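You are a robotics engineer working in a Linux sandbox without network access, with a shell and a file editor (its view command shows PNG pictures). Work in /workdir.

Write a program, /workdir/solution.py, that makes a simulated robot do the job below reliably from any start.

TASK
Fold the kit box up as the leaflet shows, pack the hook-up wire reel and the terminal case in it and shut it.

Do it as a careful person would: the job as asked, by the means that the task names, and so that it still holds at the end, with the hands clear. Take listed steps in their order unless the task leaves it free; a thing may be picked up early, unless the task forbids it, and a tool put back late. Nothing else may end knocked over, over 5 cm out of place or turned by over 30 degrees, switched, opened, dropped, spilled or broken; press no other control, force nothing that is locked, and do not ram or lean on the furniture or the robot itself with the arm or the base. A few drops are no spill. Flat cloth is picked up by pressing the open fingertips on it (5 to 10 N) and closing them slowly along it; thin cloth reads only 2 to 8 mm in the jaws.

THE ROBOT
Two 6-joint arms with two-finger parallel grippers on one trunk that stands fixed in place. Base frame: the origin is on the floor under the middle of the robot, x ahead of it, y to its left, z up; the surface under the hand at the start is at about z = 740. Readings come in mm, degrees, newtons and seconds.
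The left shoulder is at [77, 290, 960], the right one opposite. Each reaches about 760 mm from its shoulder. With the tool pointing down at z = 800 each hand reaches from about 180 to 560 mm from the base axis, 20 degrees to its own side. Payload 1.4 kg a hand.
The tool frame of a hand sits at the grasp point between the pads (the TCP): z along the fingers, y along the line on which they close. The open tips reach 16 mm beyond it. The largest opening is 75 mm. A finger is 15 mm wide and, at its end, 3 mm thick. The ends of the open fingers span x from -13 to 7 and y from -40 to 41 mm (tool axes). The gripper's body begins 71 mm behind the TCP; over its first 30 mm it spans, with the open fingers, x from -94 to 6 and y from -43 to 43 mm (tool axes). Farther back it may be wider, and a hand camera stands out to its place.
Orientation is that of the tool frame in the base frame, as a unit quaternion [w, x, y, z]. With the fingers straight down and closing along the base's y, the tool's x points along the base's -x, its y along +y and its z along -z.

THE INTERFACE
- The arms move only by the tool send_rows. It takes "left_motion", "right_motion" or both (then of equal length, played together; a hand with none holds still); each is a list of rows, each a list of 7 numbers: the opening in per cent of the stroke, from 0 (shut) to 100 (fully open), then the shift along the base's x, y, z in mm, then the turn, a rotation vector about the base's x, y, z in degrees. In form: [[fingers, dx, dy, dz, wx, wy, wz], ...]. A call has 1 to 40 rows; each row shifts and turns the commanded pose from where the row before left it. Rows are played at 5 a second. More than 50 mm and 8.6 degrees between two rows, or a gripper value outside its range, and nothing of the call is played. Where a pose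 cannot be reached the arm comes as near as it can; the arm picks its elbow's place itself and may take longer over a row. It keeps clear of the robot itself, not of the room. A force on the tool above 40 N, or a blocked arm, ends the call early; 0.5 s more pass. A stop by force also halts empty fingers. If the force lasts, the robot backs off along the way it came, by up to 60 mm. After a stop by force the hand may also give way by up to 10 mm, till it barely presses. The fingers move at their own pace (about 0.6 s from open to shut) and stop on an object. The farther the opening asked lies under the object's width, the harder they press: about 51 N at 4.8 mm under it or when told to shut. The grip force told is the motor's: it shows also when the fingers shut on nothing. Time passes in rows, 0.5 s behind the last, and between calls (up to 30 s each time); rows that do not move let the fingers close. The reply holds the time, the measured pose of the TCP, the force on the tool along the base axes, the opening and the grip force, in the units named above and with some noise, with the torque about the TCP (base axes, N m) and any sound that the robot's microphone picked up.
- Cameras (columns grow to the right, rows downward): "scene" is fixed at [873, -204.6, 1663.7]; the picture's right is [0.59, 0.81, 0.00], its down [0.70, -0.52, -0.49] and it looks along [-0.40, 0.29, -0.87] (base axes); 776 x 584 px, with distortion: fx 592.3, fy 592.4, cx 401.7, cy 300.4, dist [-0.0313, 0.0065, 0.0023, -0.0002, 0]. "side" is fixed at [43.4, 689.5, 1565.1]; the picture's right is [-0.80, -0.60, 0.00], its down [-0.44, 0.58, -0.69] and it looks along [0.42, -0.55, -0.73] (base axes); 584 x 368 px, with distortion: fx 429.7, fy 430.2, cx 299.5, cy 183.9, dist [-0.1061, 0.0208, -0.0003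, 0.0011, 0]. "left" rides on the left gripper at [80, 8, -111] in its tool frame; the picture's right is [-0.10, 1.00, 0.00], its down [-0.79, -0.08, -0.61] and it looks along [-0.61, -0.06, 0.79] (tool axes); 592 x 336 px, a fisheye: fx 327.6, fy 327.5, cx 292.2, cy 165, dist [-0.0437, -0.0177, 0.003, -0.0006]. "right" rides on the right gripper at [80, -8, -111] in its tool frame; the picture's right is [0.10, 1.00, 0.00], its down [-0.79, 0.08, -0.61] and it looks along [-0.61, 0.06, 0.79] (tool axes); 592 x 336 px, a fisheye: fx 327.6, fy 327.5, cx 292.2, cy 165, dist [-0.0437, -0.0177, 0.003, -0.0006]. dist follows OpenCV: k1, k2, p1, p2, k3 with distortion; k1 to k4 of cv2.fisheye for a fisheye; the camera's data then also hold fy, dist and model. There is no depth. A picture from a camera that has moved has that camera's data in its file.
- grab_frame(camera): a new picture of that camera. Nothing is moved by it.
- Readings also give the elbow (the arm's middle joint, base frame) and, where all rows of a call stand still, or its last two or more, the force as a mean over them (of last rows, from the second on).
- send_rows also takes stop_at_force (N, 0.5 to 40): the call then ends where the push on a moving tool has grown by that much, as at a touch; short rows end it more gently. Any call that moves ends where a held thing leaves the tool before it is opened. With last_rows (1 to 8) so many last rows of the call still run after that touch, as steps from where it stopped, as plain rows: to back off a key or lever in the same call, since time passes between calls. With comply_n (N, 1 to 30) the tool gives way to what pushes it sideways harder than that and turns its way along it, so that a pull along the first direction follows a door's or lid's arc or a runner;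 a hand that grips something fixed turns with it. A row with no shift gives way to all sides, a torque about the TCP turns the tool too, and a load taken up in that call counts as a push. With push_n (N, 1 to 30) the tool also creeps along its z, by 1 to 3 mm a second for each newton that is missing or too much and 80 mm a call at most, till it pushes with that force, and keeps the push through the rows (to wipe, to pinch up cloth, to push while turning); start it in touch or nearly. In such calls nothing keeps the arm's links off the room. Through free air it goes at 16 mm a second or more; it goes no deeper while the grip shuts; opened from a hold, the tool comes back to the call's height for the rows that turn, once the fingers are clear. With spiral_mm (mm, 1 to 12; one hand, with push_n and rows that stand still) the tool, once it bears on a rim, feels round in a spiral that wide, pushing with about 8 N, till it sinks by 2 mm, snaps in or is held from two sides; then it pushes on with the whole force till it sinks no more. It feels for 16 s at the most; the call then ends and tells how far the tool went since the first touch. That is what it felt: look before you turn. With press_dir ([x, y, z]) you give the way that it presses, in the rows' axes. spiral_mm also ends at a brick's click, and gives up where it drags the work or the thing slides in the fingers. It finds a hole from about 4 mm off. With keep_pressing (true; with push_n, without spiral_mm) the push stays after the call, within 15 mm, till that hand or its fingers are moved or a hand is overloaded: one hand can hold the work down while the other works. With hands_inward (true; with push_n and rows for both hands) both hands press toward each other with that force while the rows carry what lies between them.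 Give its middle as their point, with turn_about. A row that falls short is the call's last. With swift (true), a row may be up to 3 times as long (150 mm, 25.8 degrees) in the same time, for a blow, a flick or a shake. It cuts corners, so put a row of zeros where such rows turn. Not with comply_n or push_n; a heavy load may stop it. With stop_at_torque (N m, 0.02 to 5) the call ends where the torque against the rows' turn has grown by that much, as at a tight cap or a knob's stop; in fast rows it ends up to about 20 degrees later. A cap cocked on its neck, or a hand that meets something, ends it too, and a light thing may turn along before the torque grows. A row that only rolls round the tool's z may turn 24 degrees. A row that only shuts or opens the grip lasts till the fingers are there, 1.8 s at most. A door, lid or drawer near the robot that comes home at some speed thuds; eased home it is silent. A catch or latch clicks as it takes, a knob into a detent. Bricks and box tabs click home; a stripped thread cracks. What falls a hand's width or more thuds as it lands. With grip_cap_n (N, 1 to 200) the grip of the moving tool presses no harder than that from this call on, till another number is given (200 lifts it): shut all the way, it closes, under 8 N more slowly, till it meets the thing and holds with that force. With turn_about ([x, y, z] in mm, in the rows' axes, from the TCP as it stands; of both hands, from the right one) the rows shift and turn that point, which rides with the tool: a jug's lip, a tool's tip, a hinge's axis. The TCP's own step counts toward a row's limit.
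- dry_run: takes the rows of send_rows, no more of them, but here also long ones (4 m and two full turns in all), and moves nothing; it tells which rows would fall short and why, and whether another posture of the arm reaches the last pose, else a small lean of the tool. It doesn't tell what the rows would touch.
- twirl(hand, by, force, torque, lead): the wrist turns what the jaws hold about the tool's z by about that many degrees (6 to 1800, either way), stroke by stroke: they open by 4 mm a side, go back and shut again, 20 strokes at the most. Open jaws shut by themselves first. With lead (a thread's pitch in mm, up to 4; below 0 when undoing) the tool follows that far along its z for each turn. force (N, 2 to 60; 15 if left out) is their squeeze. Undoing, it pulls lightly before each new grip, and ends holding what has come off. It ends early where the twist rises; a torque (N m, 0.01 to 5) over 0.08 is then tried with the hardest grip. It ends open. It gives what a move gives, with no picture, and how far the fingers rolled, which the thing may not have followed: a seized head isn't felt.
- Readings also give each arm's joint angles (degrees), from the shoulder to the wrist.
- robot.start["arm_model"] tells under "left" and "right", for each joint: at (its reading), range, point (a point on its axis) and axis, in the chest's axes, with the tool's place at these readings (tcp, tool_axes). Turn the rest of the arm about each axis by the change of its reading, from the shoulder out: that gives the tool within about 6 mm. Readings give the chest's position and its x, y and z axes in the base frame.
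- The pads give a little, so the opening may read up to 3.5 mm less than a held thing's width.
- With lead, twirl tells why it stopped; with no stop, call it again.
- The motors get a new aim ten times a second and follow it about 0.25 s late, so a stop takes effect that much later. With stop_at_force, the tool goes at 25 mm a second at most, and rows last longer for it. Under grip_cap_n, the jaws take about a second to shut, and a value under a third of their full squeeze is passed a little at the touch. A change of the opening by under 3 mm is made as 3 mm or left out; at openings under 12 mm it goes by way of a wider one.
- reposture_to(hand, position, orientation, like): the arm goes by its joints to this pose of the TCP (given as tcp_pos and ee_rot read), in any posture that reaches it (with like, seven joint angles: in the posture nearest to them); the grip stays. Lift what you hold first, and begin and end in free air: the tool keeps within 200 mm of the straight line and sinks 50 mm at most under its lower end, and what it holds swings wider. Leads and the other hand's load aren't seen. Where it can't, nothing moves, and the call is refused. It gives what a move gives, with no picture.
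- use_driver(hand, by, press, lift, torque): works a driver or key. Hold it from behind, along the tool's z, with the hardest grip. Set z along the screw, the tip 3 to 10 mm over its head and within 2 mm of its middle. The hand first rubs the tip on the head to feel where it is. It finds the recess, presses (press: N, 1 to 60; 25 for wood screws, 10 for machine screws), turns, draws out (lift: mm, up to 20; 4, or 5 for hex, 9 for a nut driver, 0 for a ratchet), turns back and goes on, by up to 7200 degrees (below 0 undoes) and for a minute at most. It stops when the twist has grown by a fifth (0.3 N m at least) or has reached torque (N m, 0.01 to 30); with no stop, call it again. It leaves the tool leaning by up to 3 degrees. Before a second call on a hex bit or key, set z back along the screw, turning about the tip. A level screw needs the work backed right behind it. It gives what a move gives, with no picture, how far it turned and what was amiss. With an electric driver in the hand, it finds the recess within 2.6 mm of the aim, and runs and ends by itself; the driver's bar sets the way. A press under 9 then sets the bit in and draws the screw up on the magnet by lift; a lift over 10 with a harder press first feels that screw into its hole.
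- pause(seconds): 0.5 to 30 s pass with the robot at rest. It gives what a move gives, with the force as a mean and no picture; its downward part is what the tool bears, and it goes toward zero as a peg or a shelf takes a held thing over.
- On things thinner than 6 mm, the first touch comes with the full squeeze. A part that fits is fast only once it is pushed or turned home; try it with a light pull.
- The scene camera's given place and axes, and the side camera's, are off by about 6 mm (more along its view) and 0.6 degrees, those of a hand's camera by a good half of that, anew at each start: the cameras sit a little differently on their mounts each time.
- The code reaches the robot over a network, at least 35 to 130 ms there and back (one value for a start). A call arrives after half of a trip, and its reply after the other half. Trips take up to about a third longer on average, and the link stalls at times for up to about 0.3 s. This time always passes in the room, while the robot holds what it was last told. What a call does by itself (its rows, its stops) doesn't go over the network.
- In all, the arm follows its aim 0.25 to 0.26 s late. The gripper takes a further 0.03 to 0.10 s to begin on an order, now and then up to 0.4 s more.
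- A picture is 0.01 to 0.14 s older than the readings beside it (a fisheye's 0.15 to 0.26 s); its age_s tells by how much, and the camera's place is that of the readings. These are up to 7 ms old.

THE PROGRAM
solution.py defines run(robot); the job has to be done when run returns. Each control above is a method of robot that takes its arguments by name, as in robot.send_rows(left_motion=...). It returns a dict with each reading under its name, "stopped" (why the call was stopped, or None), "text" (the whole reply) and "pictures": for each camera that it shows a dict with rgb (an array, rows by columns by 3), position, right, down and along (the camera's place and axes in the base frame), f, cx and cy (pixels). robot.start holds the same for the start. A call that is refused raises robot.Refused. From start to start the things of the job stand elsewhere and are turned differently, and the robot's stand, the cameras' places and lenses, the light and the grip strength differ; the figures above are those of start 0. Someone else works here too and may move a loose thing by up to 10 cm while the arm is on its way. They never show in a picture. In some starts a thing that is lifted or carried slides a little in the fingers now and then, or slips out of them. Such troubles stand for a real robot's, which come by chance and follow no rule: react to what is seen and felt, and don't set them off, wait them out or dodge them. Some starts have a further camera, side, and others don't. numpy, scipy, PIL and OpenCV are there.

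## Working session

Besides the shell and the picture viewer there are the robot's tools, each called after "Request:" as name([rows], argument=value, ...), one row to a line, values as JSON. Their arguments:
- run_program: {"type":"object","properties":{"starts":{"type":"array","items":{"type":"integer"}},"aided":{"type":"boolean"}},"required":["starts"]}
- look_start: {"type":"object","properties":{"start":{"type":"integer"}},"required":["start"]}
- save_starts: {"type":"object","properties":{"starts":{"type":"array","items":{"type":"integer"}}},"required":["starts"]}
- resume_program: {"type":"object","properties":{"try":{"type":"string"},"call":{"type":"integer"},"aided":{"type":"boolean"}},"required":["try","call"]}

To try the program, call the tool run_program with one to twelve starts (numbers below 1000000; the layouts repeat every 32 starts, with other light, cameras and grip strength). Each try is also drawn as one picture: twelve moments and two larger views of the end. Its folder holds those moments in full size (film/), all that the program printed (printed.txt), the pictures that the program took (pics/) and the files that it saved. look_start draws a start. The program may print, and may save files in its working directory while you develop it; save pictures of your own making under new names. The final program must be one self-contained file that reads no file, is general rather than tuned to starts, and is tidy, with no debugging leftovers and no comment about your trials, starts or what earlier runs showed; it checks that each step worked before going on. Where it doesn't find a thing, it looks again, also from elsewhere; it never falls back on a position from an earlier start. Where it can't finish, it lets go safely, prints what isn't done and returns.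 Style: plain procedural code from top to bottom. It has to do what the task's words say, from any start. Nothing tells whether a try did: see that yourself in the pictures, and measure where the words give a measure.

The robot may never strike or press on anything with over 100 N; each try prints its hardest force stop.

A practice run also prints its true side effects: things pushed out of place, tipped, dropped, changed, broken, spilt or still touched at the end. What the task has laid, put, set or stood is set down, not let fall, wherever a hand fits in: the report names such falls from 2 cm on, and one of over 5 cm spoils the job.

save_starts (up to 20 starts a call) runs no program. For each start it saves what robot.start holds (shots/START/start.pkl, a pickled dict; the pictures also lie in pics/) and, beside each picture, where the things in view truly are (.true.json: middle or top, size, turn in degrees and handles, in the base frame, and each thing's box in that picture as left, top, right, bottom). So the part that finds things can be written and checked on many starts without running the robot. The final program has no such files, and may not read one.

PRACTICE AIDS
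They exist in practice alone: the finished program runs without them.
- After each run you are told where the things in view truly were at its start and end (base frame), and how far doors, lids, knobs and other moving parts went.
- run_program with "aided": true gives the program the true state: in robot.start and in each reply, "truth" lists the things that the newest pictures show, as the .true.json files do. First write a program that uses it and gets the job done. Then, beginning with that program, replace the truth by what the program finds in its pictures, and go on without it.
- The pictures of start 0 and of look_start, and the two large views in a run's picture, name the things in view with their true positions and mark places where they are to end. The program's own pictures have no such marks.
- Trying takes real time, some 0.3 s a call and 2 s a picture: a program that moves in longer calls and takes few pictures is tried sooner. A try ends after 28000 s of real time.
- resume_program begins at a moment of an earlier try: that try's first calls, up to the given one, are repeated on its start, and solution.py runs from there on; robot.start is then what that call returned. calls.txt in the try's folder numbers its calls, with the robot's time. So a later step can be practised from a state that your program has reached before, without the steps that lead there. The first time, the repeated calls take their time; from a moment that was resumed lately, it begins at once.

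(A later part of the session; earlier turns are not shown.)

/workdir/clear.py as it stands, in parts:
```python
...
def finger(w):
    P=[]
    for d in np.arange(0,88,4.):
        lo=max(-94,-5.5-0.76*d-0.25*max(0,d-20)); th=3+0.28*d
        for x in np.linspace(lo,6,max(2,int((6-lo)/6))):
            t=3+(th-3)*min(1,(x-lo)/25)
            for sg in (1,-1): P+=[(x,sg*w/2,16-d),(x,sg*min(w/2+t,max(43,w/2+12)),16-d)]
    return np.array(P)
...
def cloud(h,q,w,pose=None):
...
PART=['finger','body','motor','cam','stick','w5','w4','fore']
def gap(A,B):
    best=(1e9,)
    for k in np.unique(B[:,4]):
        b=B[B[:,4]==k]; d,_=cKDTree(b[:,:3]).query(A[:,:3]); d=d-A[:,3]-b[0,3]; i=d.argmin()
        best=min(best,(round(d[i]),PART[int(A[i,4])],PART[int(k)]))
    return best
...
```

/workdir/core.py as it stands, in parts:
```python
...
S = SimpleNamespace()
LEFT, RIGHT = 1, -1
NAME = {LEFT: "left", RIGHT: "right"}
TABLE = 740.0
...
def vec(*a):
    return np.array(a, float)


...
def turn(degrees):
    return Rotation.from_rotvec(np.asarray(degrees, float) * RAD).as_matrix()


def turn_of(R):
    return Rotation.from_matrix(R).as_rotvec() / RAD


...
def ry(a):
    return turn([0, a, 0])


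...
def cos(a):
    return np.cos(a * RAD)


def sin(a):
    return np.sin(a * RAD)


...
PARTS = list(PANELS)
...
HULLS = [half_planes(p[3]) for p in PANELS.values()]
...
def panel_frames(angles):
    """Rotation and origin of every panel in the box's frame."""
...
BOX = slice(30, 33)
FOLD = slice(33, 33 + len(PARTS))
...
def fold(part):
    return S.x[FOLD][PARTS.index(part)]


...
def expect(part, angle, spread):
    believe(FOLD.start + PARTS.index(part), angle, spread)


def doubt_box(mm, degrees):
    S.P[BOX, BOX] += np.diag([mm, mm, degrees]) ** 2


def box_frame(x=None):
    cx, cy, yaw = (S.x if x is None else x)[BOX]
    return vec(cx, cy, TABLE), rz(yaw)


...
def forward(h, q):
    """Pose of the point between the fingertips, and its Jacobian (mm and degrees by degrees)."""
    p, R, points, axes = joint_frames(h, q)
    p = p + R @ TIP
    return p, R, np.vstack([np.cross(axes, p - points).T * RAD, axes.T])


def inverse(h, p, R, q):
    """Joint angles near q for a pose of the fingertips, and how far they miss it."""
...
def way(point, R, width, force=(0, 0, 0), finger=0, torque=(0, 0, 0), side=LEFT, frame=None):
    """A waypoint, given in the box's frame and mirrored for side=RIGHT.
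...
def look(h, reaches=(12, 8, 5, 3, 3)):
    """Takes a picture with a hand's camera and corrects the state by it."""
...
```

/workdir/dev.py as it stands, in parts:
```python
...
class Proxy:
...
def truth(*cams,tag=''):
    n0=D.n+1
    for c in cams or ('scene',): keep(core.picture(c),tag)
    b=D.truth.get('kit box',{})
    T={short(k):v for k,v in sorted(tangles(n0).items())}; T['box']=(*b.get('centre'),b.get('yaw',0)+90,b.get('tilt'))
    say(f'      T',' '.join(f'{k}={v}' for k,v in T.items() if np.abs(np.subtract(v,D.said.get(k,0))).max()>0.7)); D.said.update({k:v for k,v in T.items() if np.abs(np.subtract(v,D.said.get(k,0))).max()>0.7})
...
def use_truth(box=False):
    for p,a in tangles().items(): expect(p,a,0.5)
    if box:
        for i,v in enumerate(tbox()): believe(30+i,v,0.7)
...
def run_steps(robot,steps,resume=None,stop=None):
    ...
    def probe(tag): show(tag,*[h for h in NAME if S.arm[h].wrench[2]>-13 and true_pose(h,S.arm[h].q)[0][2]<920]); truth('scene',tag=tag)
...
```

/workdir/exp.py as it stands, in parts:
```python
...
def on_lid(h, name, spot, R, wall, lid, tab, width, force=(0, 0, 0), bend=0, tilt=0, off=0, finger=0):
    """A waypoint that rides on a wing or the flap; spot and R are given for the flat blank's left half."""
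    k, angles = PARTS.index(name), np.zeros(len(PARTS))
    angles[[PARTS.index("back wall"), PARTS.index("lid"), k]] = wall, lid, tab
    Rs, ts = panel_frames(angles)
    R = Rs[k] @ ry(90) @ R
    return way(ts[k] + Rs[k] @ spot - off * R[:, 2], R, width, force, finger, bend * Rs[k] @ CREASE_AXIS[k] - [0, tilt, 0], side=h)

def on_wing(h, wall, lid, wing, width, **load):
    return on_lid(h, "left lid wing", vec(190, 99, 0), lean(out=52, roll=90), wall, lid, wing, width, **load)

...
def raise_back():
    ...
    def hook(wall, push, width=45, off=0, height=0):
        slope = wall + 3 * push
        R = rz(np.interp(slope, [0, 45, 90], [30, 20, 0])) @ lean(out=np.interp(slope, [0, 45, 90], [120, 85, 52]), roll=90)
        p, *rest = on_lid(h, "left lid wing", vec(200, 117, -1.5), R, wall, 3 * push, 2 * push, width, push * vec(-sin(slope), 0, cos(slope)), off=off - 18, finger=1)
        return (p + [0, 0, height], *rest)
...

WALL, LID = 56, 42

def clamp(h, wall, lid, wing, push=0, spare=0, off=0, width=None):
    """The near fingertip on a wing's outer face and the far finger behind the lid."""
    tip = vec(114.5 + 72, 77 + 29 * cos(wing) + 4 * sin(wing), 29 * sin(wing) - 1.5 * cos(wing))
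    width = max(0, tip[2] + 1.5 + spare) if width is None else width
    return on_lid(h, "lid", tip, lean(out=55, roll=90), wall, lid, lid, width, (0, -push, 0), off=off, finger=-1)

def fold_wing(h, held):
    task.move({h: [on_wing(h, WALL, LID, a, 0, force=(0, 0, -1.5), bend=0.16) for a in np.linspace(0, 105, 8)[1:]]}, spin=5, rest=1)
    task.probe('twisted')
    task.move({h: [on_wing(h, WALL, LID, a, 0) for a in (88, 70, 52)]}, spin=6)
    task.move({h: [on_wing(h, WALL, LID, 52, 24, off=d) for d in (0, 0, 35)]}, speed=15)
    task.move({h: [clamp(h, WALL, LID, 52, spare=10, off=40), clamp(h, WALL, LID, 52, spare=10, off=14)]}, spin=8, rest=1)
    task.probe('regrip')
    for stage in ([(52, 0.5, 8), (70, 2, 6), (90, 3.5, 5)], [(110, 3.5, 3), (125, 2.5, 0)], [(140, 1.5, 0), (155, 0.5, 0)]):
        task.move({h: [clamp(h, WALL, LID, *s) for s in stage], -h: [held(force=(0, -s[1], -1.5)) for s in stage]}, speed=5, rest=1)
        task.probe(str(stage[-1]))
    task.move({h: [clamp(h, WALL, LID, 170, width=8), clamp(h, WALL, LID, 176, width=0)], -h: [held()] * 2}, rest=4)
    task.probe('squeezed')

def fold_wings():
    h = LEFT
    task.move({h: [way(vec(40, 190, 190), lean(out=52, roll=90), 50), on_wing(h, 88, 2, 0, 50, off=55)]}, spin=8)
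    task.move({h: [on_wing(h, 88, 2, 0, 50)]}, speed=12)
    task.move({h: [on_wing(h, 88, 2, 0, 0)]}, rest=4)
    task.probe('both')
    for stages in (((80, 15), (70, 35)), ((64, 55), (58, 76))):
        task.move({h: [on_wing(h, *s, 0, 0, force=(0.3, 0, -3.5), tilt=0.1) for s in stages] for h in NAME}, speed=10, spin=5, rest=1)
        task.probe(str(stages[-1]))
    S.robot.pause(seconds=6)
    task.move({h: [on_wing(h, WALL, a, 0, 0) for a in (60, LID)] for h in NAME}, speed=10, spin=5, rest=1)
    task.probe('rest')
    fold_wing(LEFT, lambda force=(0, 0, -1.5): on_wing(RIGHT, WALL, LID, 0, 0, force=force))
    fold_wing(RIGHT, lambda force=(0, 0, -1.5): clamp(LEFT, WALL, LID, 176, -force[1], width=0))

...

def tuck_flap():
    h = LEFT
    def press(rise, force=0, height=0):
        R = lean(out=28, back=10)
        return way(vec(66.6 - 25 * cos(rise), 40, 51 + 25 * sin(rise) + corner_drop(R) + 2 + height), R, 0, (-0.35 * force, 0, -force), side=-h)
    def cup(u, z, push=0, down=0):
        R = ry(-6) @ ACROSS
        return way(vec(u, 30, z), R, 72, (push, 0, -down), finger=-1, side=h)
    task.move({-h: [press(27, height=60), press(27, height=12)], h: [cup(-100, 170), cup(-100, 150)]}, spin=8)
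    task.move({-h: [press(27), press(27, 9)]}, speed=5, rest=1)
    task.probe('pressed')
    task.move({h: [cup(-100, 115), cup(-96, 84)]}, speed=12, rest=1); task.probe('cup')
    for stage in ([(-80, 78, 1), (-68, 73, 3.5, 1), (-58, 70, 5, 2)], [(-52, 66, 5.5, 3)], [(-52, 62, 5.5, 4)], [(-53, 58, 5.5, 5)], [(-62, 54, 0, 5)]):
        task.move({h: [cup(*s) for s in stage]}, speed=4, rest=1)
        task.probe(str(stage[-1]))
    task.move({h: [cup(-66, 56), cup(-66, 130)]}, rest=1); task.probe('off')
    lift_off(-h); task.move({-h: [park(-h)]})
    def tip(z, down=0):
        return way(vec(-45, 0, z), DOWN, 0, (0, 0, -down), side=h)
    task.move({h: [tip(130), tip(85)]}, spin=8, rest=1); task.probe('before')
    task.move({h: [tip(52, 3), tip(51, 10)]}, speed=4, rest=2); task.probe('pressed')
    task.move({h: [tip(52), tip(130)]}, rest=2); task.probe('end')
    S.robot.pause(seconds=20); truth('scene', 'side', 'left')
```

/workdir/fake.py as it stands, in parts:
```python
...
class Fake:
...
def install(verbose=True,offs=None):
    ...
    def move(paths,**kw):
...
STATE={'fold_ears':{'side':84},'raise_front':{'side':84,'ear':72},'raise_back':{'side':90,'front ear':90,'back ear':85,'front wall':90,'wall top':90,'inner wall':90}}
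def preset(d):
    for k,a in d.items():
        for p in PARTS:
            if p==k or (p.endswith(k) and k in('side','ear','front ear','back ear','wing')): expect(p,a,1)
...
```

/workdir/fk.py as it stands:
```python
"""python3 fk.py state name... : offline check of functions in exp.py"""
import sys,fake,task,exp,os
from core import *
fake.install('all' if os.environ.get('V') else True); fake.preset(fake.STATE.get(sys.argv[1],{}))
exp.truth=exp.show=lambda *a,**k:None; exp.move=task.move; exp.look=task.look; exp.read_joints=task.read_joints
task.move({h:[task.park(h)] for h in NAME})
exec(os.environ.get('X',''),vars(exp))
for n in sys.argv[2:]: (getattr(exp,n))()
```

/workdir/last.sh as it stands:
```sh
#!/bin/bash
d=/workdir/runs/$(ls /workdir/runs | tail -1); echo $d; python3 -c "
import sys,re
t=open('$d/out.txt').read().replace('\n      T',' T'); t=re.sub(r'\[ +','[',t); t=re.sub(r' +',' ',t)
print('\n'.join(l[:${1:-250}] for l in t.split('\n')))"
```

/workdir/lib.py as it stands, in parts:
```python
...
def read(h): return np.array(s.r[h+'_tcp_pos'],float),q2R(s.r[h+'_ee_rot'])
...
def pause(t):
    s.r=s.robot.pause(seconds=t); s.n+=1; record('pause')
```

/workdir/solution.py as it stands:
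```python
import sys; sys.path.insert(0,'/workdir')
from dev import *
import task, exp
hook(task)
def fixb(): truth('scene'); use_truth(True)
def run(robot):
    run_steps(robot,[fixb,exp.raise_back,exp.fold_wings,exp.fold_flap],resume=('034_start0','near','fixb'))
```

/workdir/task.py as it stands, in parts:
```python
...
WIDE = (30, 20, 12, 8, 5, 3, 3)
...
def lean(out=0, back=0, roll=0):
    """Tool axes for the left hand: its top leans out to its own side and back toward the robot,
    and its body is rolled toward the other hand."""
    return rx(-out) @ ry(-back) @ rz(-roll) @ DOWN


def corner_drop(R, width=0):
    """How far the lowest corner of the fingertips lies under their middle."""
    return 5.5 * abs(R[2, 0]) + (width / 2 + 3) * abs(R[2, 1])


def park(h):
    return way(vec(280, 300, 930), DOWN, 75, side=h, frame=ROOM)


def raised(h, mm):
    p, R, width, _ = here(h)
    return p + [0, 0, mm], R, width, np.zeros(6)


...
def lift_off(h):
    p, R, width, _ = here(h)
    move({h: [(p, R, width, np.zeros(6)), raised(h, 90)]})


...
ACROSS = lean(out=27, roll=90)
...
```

```bash
cd /workdir && cat clear.py && cat > scan.py <<'E'
import fake,task,exp,clear
from task import *
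fake.install(False); fake.preset(fake.STATE['raise_back'])
Q0={h:S.arm[h].q.copy() for h in NAME}
def ik(h,w,q=None):
    q=Q0[h] if q is None else q
    p0,R0,_=forward(h,q)
    for t in np.linspace(0,1,8)[1:]:
        q,m=inverse(h,p0+(w[0]-p0)*t,turn(turn_of(w[1]@R0.T)*t)@R0,q)
    return q,m
def check(ws,qs=None,who=None):
    qs=qs or {}; r={}; out={}
    for h,w in ws.items(): r[h]=ik(h,w,qs.get(h))
    C={h:clear.cloud(h,r[h][0],ws[h][2]) for h in ws}
    if len(ws)>1: out['gap']=clear.gap(C[1],C[-1])
    o,B=box_frame(); Rs,ts=panel_frames(S.x[FOLD])
    for h in who or ws:
        q=r[h][0]; m=np.minimum(q-S.arm[h].range[:,0],S.arm[h].range[:,1]-q); c=C[h]
        d=np.hypot(np.maximum(c[:,0]-150,0),np.maximum(c[:,2]-850,0))-c[:,3]+20*(c[:,4]>=2)
        T=c[c[:,4]>0]; X=(T[:,:3]-o)@B; box=(999,)
        for k,H in enumerate(HULLS):
            L=(X-ts[k])@Rs[k]; e=np.hypot(np.maximum((L[:,:2]@H[:,:2].T-H[:,2]).max(1),0),L[:,2])-T[:,3]-1.5
            box=min(box,(round(e.min()),clear.PART[int(T[e.argmin(),4])],PARTS[k]))
        out[NAME[h][0]]=('miss' if r[h][1]>2 else '',round(m.min()),int(m.argmin())+1,'plat',round(d.min()),'low',round((T[:,2]-T[:,3]).min()-TABLE),box)
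    return out,{h:r[h][0] for h in ws}
E
python3 - <<'E'
from scan import *
from exp import on_lid,clamp
S.x[BOX]=410,0,0
for wall,lid in ((50,46),(50,30),(50,62)):
  expect('back wall',wall,1); expect('lid',lid,1)
  for u,v,out in ((190,99,52),(190,103,40),(190,103,62),(200,103,30)):
    print(wall,lid,u,v,out)
    for hold in ('flat',55,80):
      qs=None
      for a in (0,40,80,110,125,140,150):
        hw=on_lid(-1,"left lid wing",vec(u,v,0),lean(out=out,roll=90),wall,lid,0,0) if hold=='flat' else on_lid(-1,"lid",vec(190,55,0),lean(out=hold,roll=90),wall,lid,lid,6)
        o,qs=check({1:on_lid(1,"left lid wing",vec(u,v,0),lean(out=out,roll=90),wall,lid,a,0),-1:hw},qs,[1])
        if a>=125 and hold=='flat': print('   ',a,o)
        elif a>=125: print('      hold',hold,a,o['gap'],end='\n' if a==150 else '')
  break
E
```

```text
from core import *
from scipy.spatial import cKDTree
def grid(x,y,z,s=8):
    g=[np.linspace(a,b,max(2,int((b-a)/s)+1)) for a,b in (x,y,z)]; P=np.stack(np.meshgrid(*g),-1).reshape(-1,3)
    on=np.any([np.isclose(P[:,i],a)|np.isclose(P[:,i],b) for i,(a,b) in enumerate((x,y,z))],0); return P[on]
def finger(w):
    P=[]
    for d in np.arange(0,88,4.):
        lo=max(-94,-5.5-0.76*d-0.25*max(0,d-20)); th=3+0.28*d
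        for x in np.linspace(lo,6,max(2,int((6-lo)/6))):
            t=3+(th-3)*min(1,(x-lo)/25)
            for sg in (1,-1): P+=[(x,sg*w/2,16-d),(x,sg*min(w/2+t,max(43,w/2+12)),16-d)]
    return np.array(P)
BODY=grid((-94,6),(-43,43),(-101,-71))
def cloud(h,q,w,pose=None):
    t,R,P,A=joint_frames(h,q)
    L=[(finger(w),0,0),(BODY,0,1),(np.array([(-44,0,z) for z in (-115,-130,-150)]),33,2),(np.array([(80,8*h,-111)])+np.outer([0,8],[.61,0,-.79]),20,3),(np.linspace((0,0,-140),(80,8*h,-125),10),6,4)]
    out=[np.c_[X@R.T+t,np.full(len(X),r),np.full(len(X),k)] for X,r,k in L]
    for a,b,r,k in ((P[5],P[4],36,5),(P[4],P[3],38,6),(P[3],P[2],36,7)):
        X=np.linspace(a,b,8 if k<7 else 20); out.append(np.c_[X,np.full(len(X),r),np.full(len(X),k)])
    for i,k in ((3,6),(4,5)):
        X=P[i]+np.outer([-15,15],A[i]); out.append(np.c_[X,np.full(2,36),np.full(2,k)])
    return np.vstack(out)
PART=['finger','body','motor','cam','stick','w5','w4','fore']
def gap(A,B):
    best=(1e9,)
    for k in np.unique(B[:,4]):
        b=B[B[:,4]==k]; d,_=cKDTree(b[:,:3]).query(A[:,:3]); d=d-A[:,3]-b[0,3]; i=d.argmin()
        best=min(best,(round(d[i]),PART[int(A[i,4])],PART[int(k)]))
    return best
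if __name__=='__main__':
    import pickle,re,collections
    G=collections.defaultdict(list)
    for run,n in (('014',37),('015',15)):
        out,S.arm=pickle.load(open(f'runs/{run}_start0/dry.pkl','rb'))
        for P,t in out:
            if 'other arm' not in t: continue
            k=int(re.search(r'row (\d+)',t).group(1)); C={}
            for h in NAME:
                (a,b,e),w=P[h]; C[h]=cloud(h,inverse(h,b[0]+(e[0]-b[0])*(k-2.4)/n,b[1],S.arm[h].q)[0],w)
            g=gap(C[1],C[-1]); G[tuple(sorted(g[1:]))].append(g[0])
    for k,v in sorted(G.items()): print(k,len(v),np.percentile(v,[0,25,50,75,100]))
50 46 190 99 52
    125 {'gap': (49, 'w5', 'body'), 'l': ('', 33, 5, 'plat', 197, 'low', 93, (22, 'body', 'lid flap'))}
    140 {'gap': (9, 'w5', 'body'), 'l': ('', 20, 6, 'plat', 227, 'low', 96, (6, 'body', 'lid flap'))}
    150 {'gap': (-6, 'w5', 'body'), 'l': ('', -1, 4, 'plat', 224, 'low', 98, (-1, 'body', 'lid flap'))}
      hold 55 125 (22, 'w5', 'body')      hold 55 140 (-19, 'w5', 'body')      hold 55 150 (-32, 'w5', 'body')
      hold 80 125 (70, 'w5', 'body')      hold 80 140 (31, 'w5', 'body')      hold 80 150 (14, 'w5', 'body')
50 46 190 103 40
    125 {'gap': (50, 'w5', 'body'), 'l': ('', 46, 5, 'plat', 199, 'low', 124, (14, 'body', 'lid flap'))}
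    140 {'gap': (24, 'w5', 'body'), 'l': ('', 27, 6, 'plat', 229, 'low', 127, (1, 'body', 'lid flap'))}
    150 {'gap': (10, 'w5', 'body'), 'l': ('', 11, 4, 'plat', 253, 'low', 129, (-1, 'body', 'lid flap'))}
      hold 55 125 (39, 'w5', 'body')      hold 55 140 (14, 'w5', 'body')      hold 55 150 (1, 'w5', 'body')
      hold 80 125 (83, 'body', 'finger')      hold 80 140 (65, 'w5', 'body')      hold 80 150 (52, 'w5', 'body')
50 46 190 103 62
    125 {'gap': (63, 'w5', 'body'), 'l': ('', 23, 5, 'plat', 197, 'low', 65, (14, 'cam', 'front wall'))}
    140 {'gap': (20, 'w5', 'body'), 'l': ('', 10, 6, 'plat', 227, 'low', 68, (15, 'body', 'lid flap'))}
    150 {'gap': (16, 'w5', 'body'), 'l': ('miss', -19, 4, 'plat', 182, 'low', 69, (7, 'body', 'lid flap'))}
      hold 55 125 (25, 'w5', 'body')      hold 55 140 (-6, 'w5', 'body')      hold 55 150 (-19, 'w5', 'body')
      hold 80 125 (58, 'w5', 'body')      hold 80 140 (9, 'w5', 'body')      hold 80 150 (-1, 'w5', 'body')
50 46 200 103 30
    125 {'gap': (54, 'w5', 'body'), 'l': ('', 41, 4, 'plat', 213, 'low', 159, (16, 'body', 'lid flap'))}
    140 {'gap': (36, 'w5', 'body'), 'l': ('', 26, 4, 'plat', 240, 'low', 162, (5, 'body', 'lid flap'))}
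    150 {'gap': (26, 'w5', 'body'), 'l': ('', 15, 4, 'plat', 263, 'low', 164, (-1, 'body', 'lid flap'))}
      hold 55 125 (66, 'body', 'body')      hold 55 140 (49, 'w5', 'body')      hold 55 150 (37, 'cam', 'body')
      hold 80 125 (96, 'body', 'finger')      hold 80 140 (86, 'body', 'finger')      hold 80 150 (60, 'cam', 'body')
```

```bash
cd /workdir && python3 - <<'E'
from scan import *
from exp import on_lid,clamp
S.x[BOX]=410,0,0
wall,lid=50,46
expect('back wall',wall,1); expect('lid',lid,1)
def fing(w):
    p,R=w[:2]; X=(clear.finger(3)-TIP)@R.T+p; o,B=box_frame(); X=(X-o)@B; Rs,ts=panel_frames(S.x[FOLD]); best=(99,)
    for k in (PARTS.index('lid'),PARTS.index('lid flap')):
        H=HULLS[k]; L=(X-ts[k])@Rs[k]; e=np.hypot(np.maximum((L[:,:2]@H[:,:2].T-H[:,2]).max(1),0),L[:,2])-1.5
        best=min(best,(round(e.min()),PARTS[k]))
    return best
for u,v,out in ((190,99,52),(190,103,45),(200,103,45),(200,103,38),(200,103,30)):
    print(u,v,out)
    qs=None
    for a in (0,40,80,110,120,130,140):
        w=on_lid(1,"left lid wing",vec(u,v,0),lean(out=out,roll=90),wall,lid,a,0)
        o,qs=check({1:w,-1:on_lid(-1,"lid",vec(190,55,0),lean(out=70,roll=90),wall,lid,lid,6)},qs)
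        if a>=120: print('   ',a,o['gap'],o['l'][-1],fing(w),o['r'] if a==120 else '')
E
```

```text
190 99 52
    120 (64, 'w5', 'body') (27, 'body', 'lid flap') (12, 'lid') ('', 22, 5, 'plat', 294, 'low', 60, (17, 'body', 'right lid wing'))
    130 (34, 'w5', 'body') (17, 'body', 'lid flap') (10, 'lid') 
    140 (9, 'w5', 'body') (6, 'body', 'lid flap') (7, 'lid') 
190 103 45
    120 (71, 'w5', 'body') (23, 'body', 'lid flap') (15, 'lid') ('', 22, 5, 'plat', 294, 'low', 60, (17, 'body', 'right lid wing'))
    130 (47, 'w5', 'body') (14, 'body', 'lid flap') (13, 'lid') 
    140 (27, 'w5', 'body') (5, 'body', 'lid flap') (8, 'lid flap') 
200 103 45
    120 (77, 'w5', 'body') (29, 'body', 'lid flap') (15, 'lid') ('', 22, 5, 'plat', 294, 'low', 60, (17, 'body', 'right lid wing'))
    130 (53, 'w5', 'body') (20, 'body', 'lid flap') (13, 'lid') 
    140 (34, 'w5', 'body') (10, 'body', 'lid flap') (9, 'lid') 
200 103 38
    120 (89, 'w5', 'body') (24, 'body', 'lid flap') (11, 'lid flap') ('', 22, 5, 'plat', 294, 'low', 60, (17, 'body', 'right lid wing'))
    130 (71, 'w5', 'body') (16, 'body', 'lid flap') (8, 'lid flap') 
    140 (56, 'w5', 'body') (8, 'body', 'lid flap') (3, 'lid flap') 
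200 103 30
    120 (94, 'body', 'finger') (18, 'body', 'lid flap') (4, 'lid flap') ('', 22, 5, 'plat', 294, 'low', 60, (17, 'body', 'right lid wing'))
    130 (84, 'body', 'finger') (12, 'body', 'lid flap') (1, 'lid flap') 
    140 (77, 'body', 'finger') (5, 'body', 'lid flap') (-1, 'lid flap') 
```

```bash
cd /workdir && python3 - <<'E'
s=open('exp.py').read()
s=s.replace('vec(190, 99, 0), lean(out=52, roll=90), wall','vec(198, 102, 0), lean(out=38, roll=90), wall')
s=s.replace("[0, 45, 90], [120, 85, 52]","[0, 45, 90], [120, 85, 45]")
s=s.replace("WALL, LID = 56, 42","WALL, LID = 50, 46")
s=s.replace('lean(out=55, roll=90), wall, lid, lid','lean(out=68, roll=90), wall, lid, lid')
a=s.index("def fold_wing(h, held)"); b=s.index("def fold_wings")
s=s[:a]+'''def fold_wing(h, held):
    arc = np.linspace(0, 134, 10)[1:]
    task.move({h: [on_wing(h, WALL, LID, a, 0, force=(1, 0, -1.5), bend=0.16) for a in arc], -h: [held(force=(-1, 0, -1.5))] * len(arc)}, spin=6, rest=1)
    task.probe('twisted')
    S.robot.pause(seconds=6)
    task.move({h: [on_wing(h, WALL, LID, a, 0) for a in (115, 96, 78)], -h: [held()] * 3}, spin=6)
    task.move({h: [on_wing(h, WALL, LID, 78, 24, off=d) for d in (0, 0, 45)]}, speed=15)
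    task.move({h: [clamp(h, WALL, LID, 55, spare=10, off=40), clamp(h, WALL, LID, 70, spare=7, off=10)]}, spin=8, rest=1)
    task.probe('regrip')
    for stage in ([(78, 0.5, 7), (90, 2, 5)], [(110, 3.5, 3), (125, 2.5, 0)], [(140, 1.5, 0), (155, 0.5, 0)]):
        task.move({h: [clamp(h, WALL, LID, *s) for s in stage], -h: [held(force=(0, -s[1], -1.5)) for s in stage]}, speed=5, rest=1)
        task.probe(str(stage[-1]))
    task.move({h: [clamp(h, WALL, LID, 170, width=8), clamp(h, WALL, LID, 176, width=0)], -h: [held()] * 2}, rest=4)
    task.probe('squeezed')

'''+s[b:]
s=s.replace("lean(out=52, roll=90), 50), on_wing","lean(out=38, roll=90), 50), on_wing")
open('exp.py','w').write(s)
E
X="S.x[BOX]=346,3,0" python3 fk.py raise_back fold_wings fold_flap 2>&1 | tail -32
```

```text
fold_wing:156 gap (32, 'w5', 'body') lim (51, 'r', 6) low (152, 'cam') box (133, 'body', 'right back ear') plat (235, 'body')
fold_wing:156 gap (43, 'body', 'w5') lim (26, 'l', 5) low (62, 'cam') box (84, 'body', 'left back ear') plat (235, 'body')
```

```bash
cd /workdir && sed -i 's/np.linspace(0, 134, 10)/np.linspace(0, 131, 10)/; s/on_wing(RIGHT, WALL, LID, 0, 0, force=force)/on_wing(RIGHT, WALL, LID, -6, 0, force=force)/' exp.py && X="S.x[BOX]=346,3,0" python3 fk.py raise_back fold_wings fold_flap 2>&1 | tail -32
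```

```text
fold_wing:156 gap (39, 'w5', 'body') lim (43, 'r', 6) low (153, 'cam') box (133, 'body', 'right back ear') plat (244, 'body')
```

Request:
resume_program(try="034_start0", call=239, aided=true)

```text
start 0: the program ran to its end; ended at 518 s after 84 calls; force stops 0; side effects: none; picture: runs/040_start0/film.png
truly, at the start (base frame, mm): kit box middle [400.0, -46.0, 741.0], turned -103.0 degrees; hook-up wire reel middle [387.0, -248.0, 749.0], turned -128.0 degrees; kit box inside top [401.0, -46.0, 743.0], turned -103.0 degrees; terminal case middle [378.0, 189.0, 749.0], turned -97.0 degrees; kit box right front ear middle [287.0, -129.0, 741.0], turned to -0.0 degrees (shut 90.0, open 0.0); kit box left front ear middle [333.0, 77.0, 741.0], turned to -0.0 degrees (shut 90.0, open 0.0); kit box right side middle [377.0, -149.0, 741.0], turned to -0.0 degrees (shut 90.0, open 0.0); kit box front wall middle [311.0, -26.0, 741.0], turned to -0.0 degrees (shut 90.0, open 0.0); kit box wall top middle [284.0, -20.0, 741.0], turned to -0.0 degrees (shut 90.0, open 0.0); kit box inner wall middle [258.0, -14.0, 741.0], turned to 0.0 degrees (shut 90.0, open 0.0); kit box left side middle [423.0, 57.0, 741.0], turned to -0.0 degrees (shut 90.0, open 0.0); kit box right back ear middle [465.0, -169.0, 741.0], turned to 0.0 degrees (shut 90.0, open 0.0); kit box back wall middle [488.0, -66.0, 741.0], turned to -0.0 degrees (shut 90.0, open 0.0); kit box left back ear middle [511.0, 37.0, 741.0], turned to 0.0 degrees (shut 90.0, open 0.0); kit box right lid wing middle [554.0, -178.0, 741.0], turned to 0.0 degrees (shut 90.0, open 0.0); kit box lid middle [572.0, -84.0, 741.0], turned to -0.0 degrees (shut 90.0, open 0.0)
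truly, at the end (base frame, mm): kit box middle [410.0, -5.0, 741.0], turned -100.0 degrees; hook-up wire reel middle [387.0, -248.0, 749.0], turned -128.0 degrees; kit box inside top [412.0, -6.0, 743.0], turned -100.0 degrees; terminal case middle [378.0, 189.0, 749.0], turned -97.0 degrees; kit box right lid wing middle [479.0, -91.0, 840.0], turned to 103.6 degrees (shut 90.0, open 0.0); kit box lid flap middle [494.0, -20.0, 911.0], turned to 49.4 degrees (shut 90.0, open 0.0); kit box left lid wing middle [504.0, 52.0, 840.0], turned to 103.4 degrees (shut 90.0, open 0.0); kit box right side middle [396.0, -86.0, 766.0], turned to 89.2 degrees (shut 90.0, open 0.0); kit box left side middle [424.0, 74.0, 766.0], turned to 91.4 degrees (shut 90.0, open 0.0); kit box wall top middle [347.0, 5.0, 790.0], turned to 90.3 degrees (shut 90.0, open 0.0); kit box lid middle [509.0, -22.0, 837.0], turned to 45.4 degrees (shut 90.0, open 0.0); kit box right back ear middle [465.0, -70.0, 766.0], turned to 85.8 degrees (shut 90.0, open 0.0); kit box inner wall middle [351.0, 5.0, 766.0], turned to 88.9 degrees (shut 90.0, open 0.0); kit box front wall middle [344.0, 6.0, 766.0], turned to 89.4 degrees (shut 90.0, open 0.0); kit box left back ear middle [482.0, 37.0, 765.0], turned to 88.0 degrees (shut 90.0, open 0.0); kit box back wall middle [492.0, -20.0, 759.0], turned to 44.9 degrees (shut 90.0, open 0.0)
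truly, parts that move: kit box right front ear turns from 90 (shut) to 0 (open) degrees: -0 at the start, -0 to 89.6 on the way, 89.6 at the end; kit box left front ear turns from 90 (shut) to 0 (open) degrees: -0 at the start, -0 to -0 on the way, -0 at the end; kit box right side turns from 90 (shut) to 0 (open) degrees: -0 at the start, -0 to 89.2 on the way, 89.2 at the end; kit box front wall turns from 90 (shut) to 0 (open) degrees: -0 at the start, -0 to 89.4 on the way, 89.4 at the end; kit box wall top turns from 90 (shut) to 0 (open) degrees: -0 at the start, -0 to 90.4 on the way, 90.3 at the end; kit box inner wall turns from 90 (shut) to 0 (open) degrees: 0 at the start, 0 to 88.9 on the way, 88.9 at the end; kit box left side turns from 90 (shut) to 0 (open) degrees: -0 at the start, -0 to 91.6 on the way, 91.4 at the end; kit box right back ear turns from 90 (shut) to 0 (open) degrees: 0 at the start, 0 to 90 on the way, 85.8 at the end
```

```bash
cd /workdir && ./last.sh 300 | tail -n +9
```

```text
[258] 70 l: tip[-29. 81.1 21.9] lag[-1. -0.4 -2.1] F[0.4 0.7 12.5] w2.2 r: tip[77.8 -98.9 124.9] lag[-3.4 -0.8 -0.2] F[2.1 0.4 -0.2] w44.0 T bw=68.1 lbe=88.7 l=10.0 rbe=87.9 box=(410.0, 1.0, 744.0, -1.0, 2)
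[260] 90 l: tip[-29.1 80.9 21.9] lag[-1.1 -0.6 -2.1] F[1. -0.1 12.4] w2.2 r: tip[31. -102. 116.7] lag[-5.3 0.7 -2.7] F[3.2 0.7 -0.7] w44.0 T bw=90.5 lbe=90.0 ls=90.5 rbe=90.0 box=(410.0, 0.0, 743.0, -2.0, 1)
[262] pinched l: tip[-29.4 81.3 21.8] lag[-1.4 -0.2 -2.2] F[-0.1 0.5 13.3] w2.2 r: tip[61.6 -102.7 129.7] lag[-2.1 -0.7 -3.2] F[-1.4 -0.4 -0.6] w2.2 T bw=86.3 ls=91.6 l=5.2 lf=-1.2 rbe=89.3 rlw=-2.4 box=(407.0, 0.0, 745.0, -3.0, 2)
[265] look l 83/261 box [409. -1.3 -4. ] err [3. -1.3 0. ] ls=89~0/91.6 rbe=85~0/89.3 bw=88~2/85.9 l=2~2/5.2 rlw=0~0/-3.0 lf=0~0/-1.2
[265] held l: tip[-58.8 128.4 150.1] lag[-0.5 0.4 0.6] F[1.4 -0.3 -0.5] w50.2 r: tip[68.7 -96.6 129.8] lag[-2.8 -0.5 -3. ] F[-1.3 0. 2.2] w2.2 T box=(406.0, 0.0, 745.0, -4.0, 2)
== checkpoint raise_back call 266 t=408.2 cpu=1
[269] both l: tip[68.5 102.1 131.5] lag[0.3 0.1 -1.4] F[0.1 1.1 1.5] w2.2 r: tip[67.2 -97.2 129.2] lag[-4.3 -1.2 -3.7] F[-0.9 0.5 1.6] w2.2 T bw=83.3 llw=1.4 l=7.2 rlw=-5.2 box=(404.0, 3.0, 745.0, -6.0, 2)
[271] (70, 35) l: tip[60.9 102.2 126.8] lag[-0.5 0.2 -0.4] F[1.4 -0.2 4.5] w2.2 r: tip[59.6 -101.7 122.8] lag[-1.8 0.3 -4.4] F[-0.2 -0.5 0.1] w2.2 T bw=70.0 lbe=88.9 l=34.3 rbe=88.1 rlw=-1.4 box=(404.0, 3.0, 744.0, -6.0, 2)
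[273] (58, 76) l: tip[35.3 100.2 101.6] lag[1.3 -1.8 -0.6] F[1.2 -0.1 4.2] w2.2 r: tip[32.1 -102.9 95.8] lag[-1.9 -0.9 -6.4] F[0.6 0.7 2.4] w2.2 T bw=54.6 l=79.1 rbe=86.8 rlw=-4.0 box=(401.0, 6.0, 741.0, -8.0, 0)
[276] rest l: tip[87.6 99.7 122.3] lag[-1.1 -2.3 1. ] F[-2.5 -1.3 0.1] w2.2 r: tip[88. -101.1 120.2] lag[-0.7 0.9 -1. ] F[-2. 0.9 -0.6] w2.2 T bw=48.7 lbe=88.2 llw=-0.0 l=46.4 rlw=-0.4 box=(407.0, -1.0, 746.0, -5.0, 3)
[278] twisted l: tip[71.1 60.7 119.1] lag[1.2 0.1 -0.1] F[-1.9 2.2 1.5] w2.2 r: tip[92.4 -107.6 116.2] lag[1.1 -5.7 -5.3] F[-0.9 -1.7 -1.1] w2.2 T bw=42.2 llw=130.6 l=53.9 lf=-16.3 rbe=85.5 rlw=-3.9 box=(402.0, -12.0, 745.0, -3.0, 3)
[283] regrip l: tip[80.1 100.2 111.4] lag[-0.3 0.2 -1.2] F[2.3 0.8 -0.9] w36.0 r: tip[91.9 -106.4 114.5] lag[0.6 -4.6 -7. ] F[-1.5 -0.7 0.4] w2.2 T bw=44.7 llw=74.1 l=50.7 lf=-5.2 rlw=-2.4 box=(399.0, -13.0, 744.0, -1.0, 2)
[285] (90, 2, 5) l: tip[75.9 81.4 106.7] lag[-2.8 0.4 -2. ] F[-0.9 2.4 -0.3] w36.0 r: tip[90.1 -105.1 114.9] lag[-1.2 -3.3 -6.7] F[-1.4 -1.9 1.1] w2.2 T llw=84.0 rlw=0.3 box=(392.0, -13.0, 744.0, 2.0, 2)
[287] (125, 2.5, 0) l: tip[71.7 64.6 104.3] lag[-6.7 1. -4.3] F[-0.6 3.4 0.4] w26.4 r: tip[92.1 -104.6 115.1] lag[0.8 -2.7 -6.4] F[-0.6 -2.6 0.2] w2.2 T llw=125.3 l=49.8 rlw=-3.4 box=(401.0, -5.0, 744.0, -2.0, 2)
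[289] (155, 0.5, 0) l: tip[81.6 58.5 103. ] lag[-2.2 6.1 -6.1] F[-1.5 2.7 -1.7] w13.6 r: tip[92. -106.3 114.7] lag[0.8 -4.4 -6.8] F[0.2 -1.1 0.2] w2.2 T llw=148.7 l=50.7 box=(402.0, -9.0, 744.0, -3.0, 2)
[291] squeezed l: tip[85.5 56.7 103.5] lag[-0.8 8.4 -5.9] F[1.6 2.1 -1.3] w4.7 r: tip[92.5 -107.4 114.6] lag[1.3 -5.5 -6.9] F[-0.1 -1.4 2.3] w2.2 T bw=44.0 llw=172.0 box=(402.0, -11.0, 744.0, -3.0, 2)
[293] twisted l: tip[84.8 52.1 104.5] lag[-1.6 3.7 -4.9] F[2.3 2.5 -1. ] w4.7 r: tip[68.4 -64.6 110.5] lag[-1.5 -4. -8.7] F[-2.5 -3.1 0.1] w2.2 T bw=45.9 l=47.7 lf=-8.7 rlw=133.3 box=(400.0, -13.0, 742.0, -2.0, 0)
[298] regrip l: tip[84.5 51.6 105.3] lag[-1.8 3.3 -4.1] F[1.2 1.4 -1. ] w4.7 r: tip[80.7 -100.1 111.3] lag[0.3 -0.1 -1.2] F[0.1 -0.1 0.6] w36.0 T lf=-5.2 rlw=78.2 box=(402.0, -18.0, 744.0, -1.0, 2)
[300] (90, 2, 5) l: tip[86.3 50.1 106. ] lag[-0. 1.8 -3.4] F[1.1 3.2 -0.7] w4.7 r: tip[77.1 -80.8 106.8] lag[-1.6 0.2 -1.8] F[1.2 -3. -0.4] w36.3 T bw=47.2 rlw=111.3 box=(404.0, -19.0, 743.0, -2.0, 1)
[302] (125, 2.5, 0) l: tip[83.9 47.8 105.6] lag[-2.4 -0.6 -3.8] F[2.3 2.1 -1.5] w4.7 r: tip[75.5 -63.9 108. ] lag[-2.9 -0.3 -0.6] F[-1.4 -3.6 0.3] w26.0 T bw=48.3 rlw=143.1 box=(402.0, -17.0, 742.0, -3.0, 0)
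[304] (155, 0.5, 0) l: tip[84.5 50.4 105.2] lag[-1.9 2.1 -4.2] F[1.1 2.3 -0.8] w4.7 r: tip[85.6 -56. 108.1] lag[1.7 -3.6 -1.1] F[-1.1 -2.3 -0.3] w13.6 T bw=47.1 rlw=163.4 box=(403.0, -16.0, 742.0, -2.0, 0)
[306] squeezed l: tip[85.8 52.4 104.7] lag[-0.6 4. -4.8] F[1.2 1. -0.2] w4.7 r: tip[85.8 -53.8 107.9] lag[-0.6 -5.4 -1.5] F[-1.5 -3.5 0.9] w7.1 T l=48.6 rlw=172.0 box=(403.0, -11.0, 742.0, -4.0, 0)
== checkpoint fold_wings call 307 t=485.9 cpu=3
[308] unclamped l: tip[79.6 135.4 129.8] lag[-1.2 1.3 -1.7] F[-1.9 -1.3 0.5] w44.6 r: tip[85.3 -51.2 108.5] lag[-1. -2.9 -0.9] F[-0.2 -1.2 0.4] w6.5 T llw=103.5 box=(405.0, -4.0, 742.0, -6.0, 0)
[312] flap pinched l: tip[82.2 33. 169.1] lag[-1. 1. -3.9] F[-0.7 1.4 -0.2] w2.2 r: tip[84.2 -50.4 108. ] lag[-2.2 -2. -1.5] F[-0.1 -0.7 -0.7] w6.8 T lf=-0.7 box=(404.0, -5.0, 742.0, -5.0, 0)
[314] 90 l: tip[113.4 37. 162.7] lag[2.5 5. 1.5] F[1.8 0.9 0.5] w2.2 r: tip[113.8 -47.5 112.1] lag[4.9 0.8 2.7] F[-3.4 -0.6 -0.9] w6.8 T bw=42.2 l=36.8 lf=86.9 box=(409.0, -10.0, 745.0, -4.0, 2)
[319] free r: tip[80.7 -135. 128.8] lag[-0.1 -0.9 -2.6] F[-0.4 0.1 -1.2] w44.6 T bw=44.9 l=45.4 lf=49.4 rlw=103.6 box=(410.0, -5.0, 741.0, -10.0, 0)
[322] look l 141/237 box [409.3 -5.2 -8.1] err [-0.7 -0.2 1.9] lbe=84~0/88.0 rbe=89~0/85.8 bw=51~2/? l=38~2/45.4 llw=102~1/103.4 rlw=106~1/103.6 lf=54~2/49.4
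[323] look r 79/239 box [410.3 -6.6 -8.7] err [0.3 -1.6 1.3] bw=46~1/44.9 llw=103~1/103.4
== checkpoint fold_flap call 323 t=518.1 cpu=3
```

```bash
cd /workdir
python3 - <<'E'
s=open('exp.py').read()
a=s.index("def tuck_flap")
s=s[:a]+'''def lid_point(wall, lid, flap, along, down=0):
    """A point on the outer face of the lid or, with down, of its flap; and the direction into that face."""
    a = np.cumsum([wall, lid, flap])
    slope = a[2] if down else a[1]
    normal = vec(-sin(slope), 0, cos(slope))
    return vec(66.6 + cos(a) @ [48, along, down], 0, 1.5 + sin(a) @ [48, along, down]) - 1.5 * normal, normal

def lower_lid():
    h = RIGHT
    wall0, lid0 = fold("back wall"), fold("lid")
    def tip(share, force=0, gap=0, height=0):
        wall, lid = wall0 + (84 - wall0) * share, lid0 + (62 - lid0) * share
        R = lean(out=28, back=np.interp(share, [0, 1], [-8, 10]))
        point, normal = lid_point(wall, lid, 0, 98)
        return way(point + [0, 35, height] - (5 + gap) * normal, R, 0, force * normal, side=h)
    task.move({h: [way(vec(0, 90, 240), lean(out=28), 0, side=h), tip(0, gap=22, height=95), tip(0, gap=15)]}, spin=8)
    for t in (0.25, 0.5, 0.75, 1):
        task.move({h: [tip(t - 0.125, 1.5), tip(t, 1.5)]}, speed=8, rest=1); task.probe(str(t))
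    expect("back wall", 84, 6); expect("lid", 62, 6); doubt_box(4, 2)
    task.move({-h: [way(vec(-60, 110, 120), lean(out=35, back=20, roll=50), 75)]}, spin=8, rest=1)
    task.look(-h, WIDE)

def tuck_flap():
    h = LEFT
    truth('scene'); use_truth(True)
    wall0, lid0, flap0 = fold("back wall"), fold("lid"), fold("lid flap")
    R = ry(-30) @ ACROSS
    def tip(wall, lid, flap, force=0, height=0, gap=0):
        point, normal = lid_point(wall, lid, flap, 123, 24)
        along = vec(-cos(wall + lid), 0, -sin(wall + lid))
        return way(point + [-gap, 12, height] - 3.5 * normal, R, 0, force * along - [0, 0, 1.0 * (0 < force < 3)])
    def press(force=0, height=0):
        R = lean(out=28, back=10)
        return way(vec(59, 30, 55 + corner_drop(R) + height), R, 0, (-0.4 * force, 0, -force), side=-h)
    task.move({h: [tip(wall0, lid0, flap0, height=50), tip(wall0, lid0, flap0, height=10)]}, spin=8)
    task.move({h: [tip(wall0, lid0 + 4, flap0, 0.1)]}, speed=5, rest=1); task.probe('on flap')
    task.move({-h: [raised(-h, 25), press(height=45), press(height=10)]})
    task.move({-h: [press(), press(11)], h: [tip(88, 63, flap0 + 2, 0.1)] * 2}, speed=5, rest=1); task.probe('pressed')
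    for stage in ([(89, 63, 62, 2.9), (89, 64, 75, 4.6)], [(89, 65, 90, 6), (89, 66, 105, 7.5)], [(89, 71, 103, 7)], [(89, 77, 99, 6)]):
        task.move({h: [tip(*s) for s in stage]}, speed=4, rest=1)
        task.probe(str(stage[-1]))
    task.move({h: [tip(89, 77, 99, gap=8, height=3), tip(89, 77, 99, gap=16, height=60)]}, speed=10, rest=1); task.probe('off')
    def top(z, down=0):
        return way(vec(-42, 12, z), lean(out=27, back=15), 0, (0, 0, -down))
    task.move({h: [top(125), top(90)]}, spin=8, rest=1); task.probe('before')
    task.move({h: [top(55, 4), top(54, 10)]}, speed=4, rest=2); task.probe('pressed')
    S.robot.pause(seconds=6)
    task.move({h: [top(54), top(130)]}, rest=2); task.probe('end')
    lift_off(-h); task.probe('free')
    task.move({h: [park(h)] for h in NAME})
    S.robot.pause(seconds=25); truth('scene', 'side')
'''
open('exp.py','w').write(s)
open('solution.py','w').write('''import sys; sys.path.insert(0,'/workdir')
from dev import *
import task, exp
hook(task)
def fixb(): truth('scene'); use_truth(True)
def run(robot):
    run_steps(robot,[fixb,exp.lower_lid,exp.tuck_flap],resume=('040_start0','fold_flap','fixb'))
''')
E
X="S.x[BOX]=410,-5,-10; use_truth=lambda *a:0; [expect(p,a,1) for p,a in (('back wall',45),('lid',45),('lid flap',49),('left lid wing',103),('right lid wing',103))]" V=1 python3 fk.py raise_back lower_lid tuck_flap 2>&1 | tail -32
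```

```text
<module>:6 gap (187, 'w5', 'w5') lim (18, 'r', 4) low (277, 'body') box (226, 'body', 'front wall') plat (148, 'finger')
Traceback (most recent call last):
  File "/workdir/fk.py", line 8, in <module>
    for n in sys.argv[2:]: (getattr(exp,n))()
                           ~~~~~~~~~~~~~~~~^^
  File "/workdir/exp.py", line 234, in lower_lid
    task.move({h: [way(vec(0, 90, 240), lean(out=28), 0, side=h), tip(0, gap=22, height=95), tip(0, gap=15)]}, spin=8)
    ~~~~~~~~~^^^^^^^^^^^^^^^^^^^^^^^^^^^^^^^^^^^^^^^^^^^^^^^^^^^^^^^^^^^^^^^^^^^^^^^^^^^^^^^^^^^^^^^^^^^^^^^^^^^^^^^^^
  File "/workdir/fake.py", line 21, in move
    LOG.clear(); fr=sys._getframe(1); r=move0(paths,**kw); g=(999,); lim=(999,); low=(999,); box=(999,); plat=(999,)
                                        ~~~~~^^^^^^^^^^^^
  File "/workdir/core.py", line 308, in move
    step = {h: rows_to(h, a[0] + (b[0] - a[0]) * t, turn(turn_of(b[1] @ a[1].T) * t) @ a[1],
               ~~~~~~~^^^^^^^^^^^^^^^^^^^^^^^^^^^^^^^^^^^^^^^^^^^^^^^^^^^^^^^^^^^^^^^^^^^^^^
  File "/workdir/fake.py", line 19, in rows
    r=rows0(h,*a); CM[h]=inverse(h,*S.arm[h].sent,S.arm[h].q)[0]; LOG.append((h,dict(CM),{k:(S.arm[k].q.copy(),S.arm[k].width) for k in NAME})); return r
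  File "/workdir/core.py", line 287, in rows_to
    raise GiveUp(f"the {NAME[h]} hand can't reach {p.round()}")
core.GiveUp: the right hand can't reach [485. -72. 972.]
```

```bash
cd /workdir && python3 - <<'E'
s=open('exp.py').read()
s=s.replace("back=np.interp(share, [0, 1], [-8, 10]))","back=np.interp(share, [0, 1], [0, 10]))")
s=s.replace("def tip(share, force=0, gap=0, height=0):","def tip(share, force=0, gap=0, aside=0):").replace("point + [0, 35, height] - (5 + gap)","point + [0, 35 + aside, 0] - (5 + gap)")
s=s.replace("[way(vec(0, 90, 240), lean(out=28), 0, side=h), tip(0, gap=22, height=95), tip(0, gap=15)]","[way(vec(20, 150, 160), lean(out=28), 0, side=h), tip(0, gap=22, aside=100), tip(0, gap=18)]")
open('exp.py','w').write(s)
E
X="S.x[BOX]=410,-5,-10; use_truth=lambda *a:0; [expect(p,a,1) for p,a in (('back wall',45),('lid',45),('lid flap',49),('left lid wing',103),('right lid wing',103))]" V=1 python3 fk.py raise_back lower_lid tuck_flap 2>&1 | tail -32
```

```text
<module>:6 gap (187, 'w5', 'w5') lim (18, 'r', 4) low (277, 'body') box (226, 'body', 'front wall') plat (148, 'finger')
lower_lid:234 gap (354, 'finger', 'cam') lim (22, 'r', 4) low (190, 'body') box (34, 'body', 'right lid wing') plat (171, 'finger')
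lower_lid:236 gap (324, 'body', 'body') lim (25, 'r', 4) low (191, 'body') box (28, 'body', 'lid flap') plat (262, 'cam')
lower_lid:236 gap (311, 'finger', 'body') lim (42, 'r', 4) low (190, 'body') box (27, 'body', 'lid flap') plat (228, 'cam')
lower_lid:236 gap (302, 'finger', 'body') lim (51, 'r', 4) low (180, 'body') box (24, 'body', 'lid flap') plat (193, 'cam')
lower_lid:236 gap (297, 'finger', 'body') lim (61, 'r', 4) low (164, 'body') box (17, 'body', 'lid flap') plat (158, 'cam')
lower_lid:238 gap (126, 'finger', 'body') lim (26, 'l', 4) low (147, 'cam') box (74, 'body', 'left lid wing') plat (145, 'cam')
tuck_flap:253 gap (46, 'body', 'cam') lim (45, 'l', 3) low (161, 'cam') box (63, 'motor', 'left lid wing') plat (137, 'body')
tuck_flap:254 gap (45, 'body', 'cam') lim (42, 'l', 3) low (151, 'body') box (62, 'body', 'left lid wing') plat (117, 'body')
tuck_flap:255 gap (43, 'body', 'cam') lim (60, 'r', 4) low (122, 'body') box (11, 'cam', 'right lid wing') plat (192, 'cam')
tuck_flap:256 gap (81, 'finger', 'cam') lim (41, 'l', 3) low (148, 'body') box (63, 'body', 'left lid wing') plat (118, 'body')
tuck_flap:258 gap (79, 'finger', 'body') lim (40, 'l', 3) low (134, 'body') box (54, 'cam', 'lid') plat (117, 'body')
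tuck_flap:258 gap (71, 'finger', 'body') lim (42, 'l', 3) low (123, 'body') box (40, 'body', 'lid flap') plat (136, 'body')
tuck_flap:258 gap (71, 'finger', 'body') lim (40, 'l', 3) low (112, 'body') box (33, 'body', 'lid flap') plat (131, 'body')
tuck_flap:258 gap (69, 'finger', 'body') lim (39, 'l', 3) low (100, 'body') box (23, 'body', 'lid flap') plat (123, 'body')
tuck_flap:260 gap (79, 'body', 'cam') lim (36, 'l', 3) low (102, 'body') box (30, 'body', 'lid flap') plat (96, 'body')
tuck_flap:263 gap (72, 'body', 'w4') lim (44, 'l', 3) low (144, 'body') box (27, 'body', 'left lid wing') plat (133, 'body')
tuck_flap:264 gap (77, 'finger', 'body') lim (59, 'l', 3) low (107, 'body') box (4, 'body', 'lid') plat (94, 'cam')
tuck_flap:266 gap (72, 'finger', 'body') lim (60, 'l', 3) low (107, 'body') box (5, 'body', 'lid') plat (102, 'cam')
lift_off:86 gap (61, 'body', 'body') lim (51, 'r', 4) low (110, 'body') box (4, 'cam', 'right lid wing') plat (164, 'cam')
tuck_flap:268 gap (100, 'body', 'body') lim (20, 'r', 4) low (208, 'body') box (81, 'cam', 'right lid wing') plat (145, 'finger')
```

```bash
cd /workdir && python3 - <<'E'
s=open('exp.py').read()
s=s.replace("back=np.interp(share, [0, 1], [0, 10]))","back=np.interp(share, [0, 1], [0, 10]), roll=np.interp(share, [0.4, 1], [0, 30]))")
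s=s.replace("""        R = lean(out=28, back=10)
        return way(vec(59, 30""","""        R = lean(out=28, back=5, roll=30)
        return way(vec(59, 30""")
open('exp.py','w').write(s)
E
X="S.x[BOX]=410,-5,-10; use_truth=lambda *a:0; [expect(p,a,1) for p,a in (('back wall',45),('lid',45),('lid flap',49),('left lid wing',103),('right lid wing',103))]" python3 fk.py raise_back lower_lid tuck_flap 2>&1 | tail -32
```

```text
tuck_flap:253 gap (40, 'body', 'body') lim (45, 'l', 3) low (161, 'cam') box (63, 'motor', 'left lid wing') plat (137, 'body')
tuck_flap:254 gap (36, 'body', 'body') lim (42, 'l', 3) low (151, 'body') box (62, 'body', 'left lid wing') plat (117, 'body')
tuck_flap:264 gap (78, 'body', 'body') lim (59, 'l', 3) low (107, 'body') box (4, 'body', 'lid') plat (94, 'cam')
tuck_flap:266 gap (70, 'finger', 'body') lim (60, 'l', 3) low (107, 'body') box (5, 'body', 'lid') plat (102, 'cam')
```

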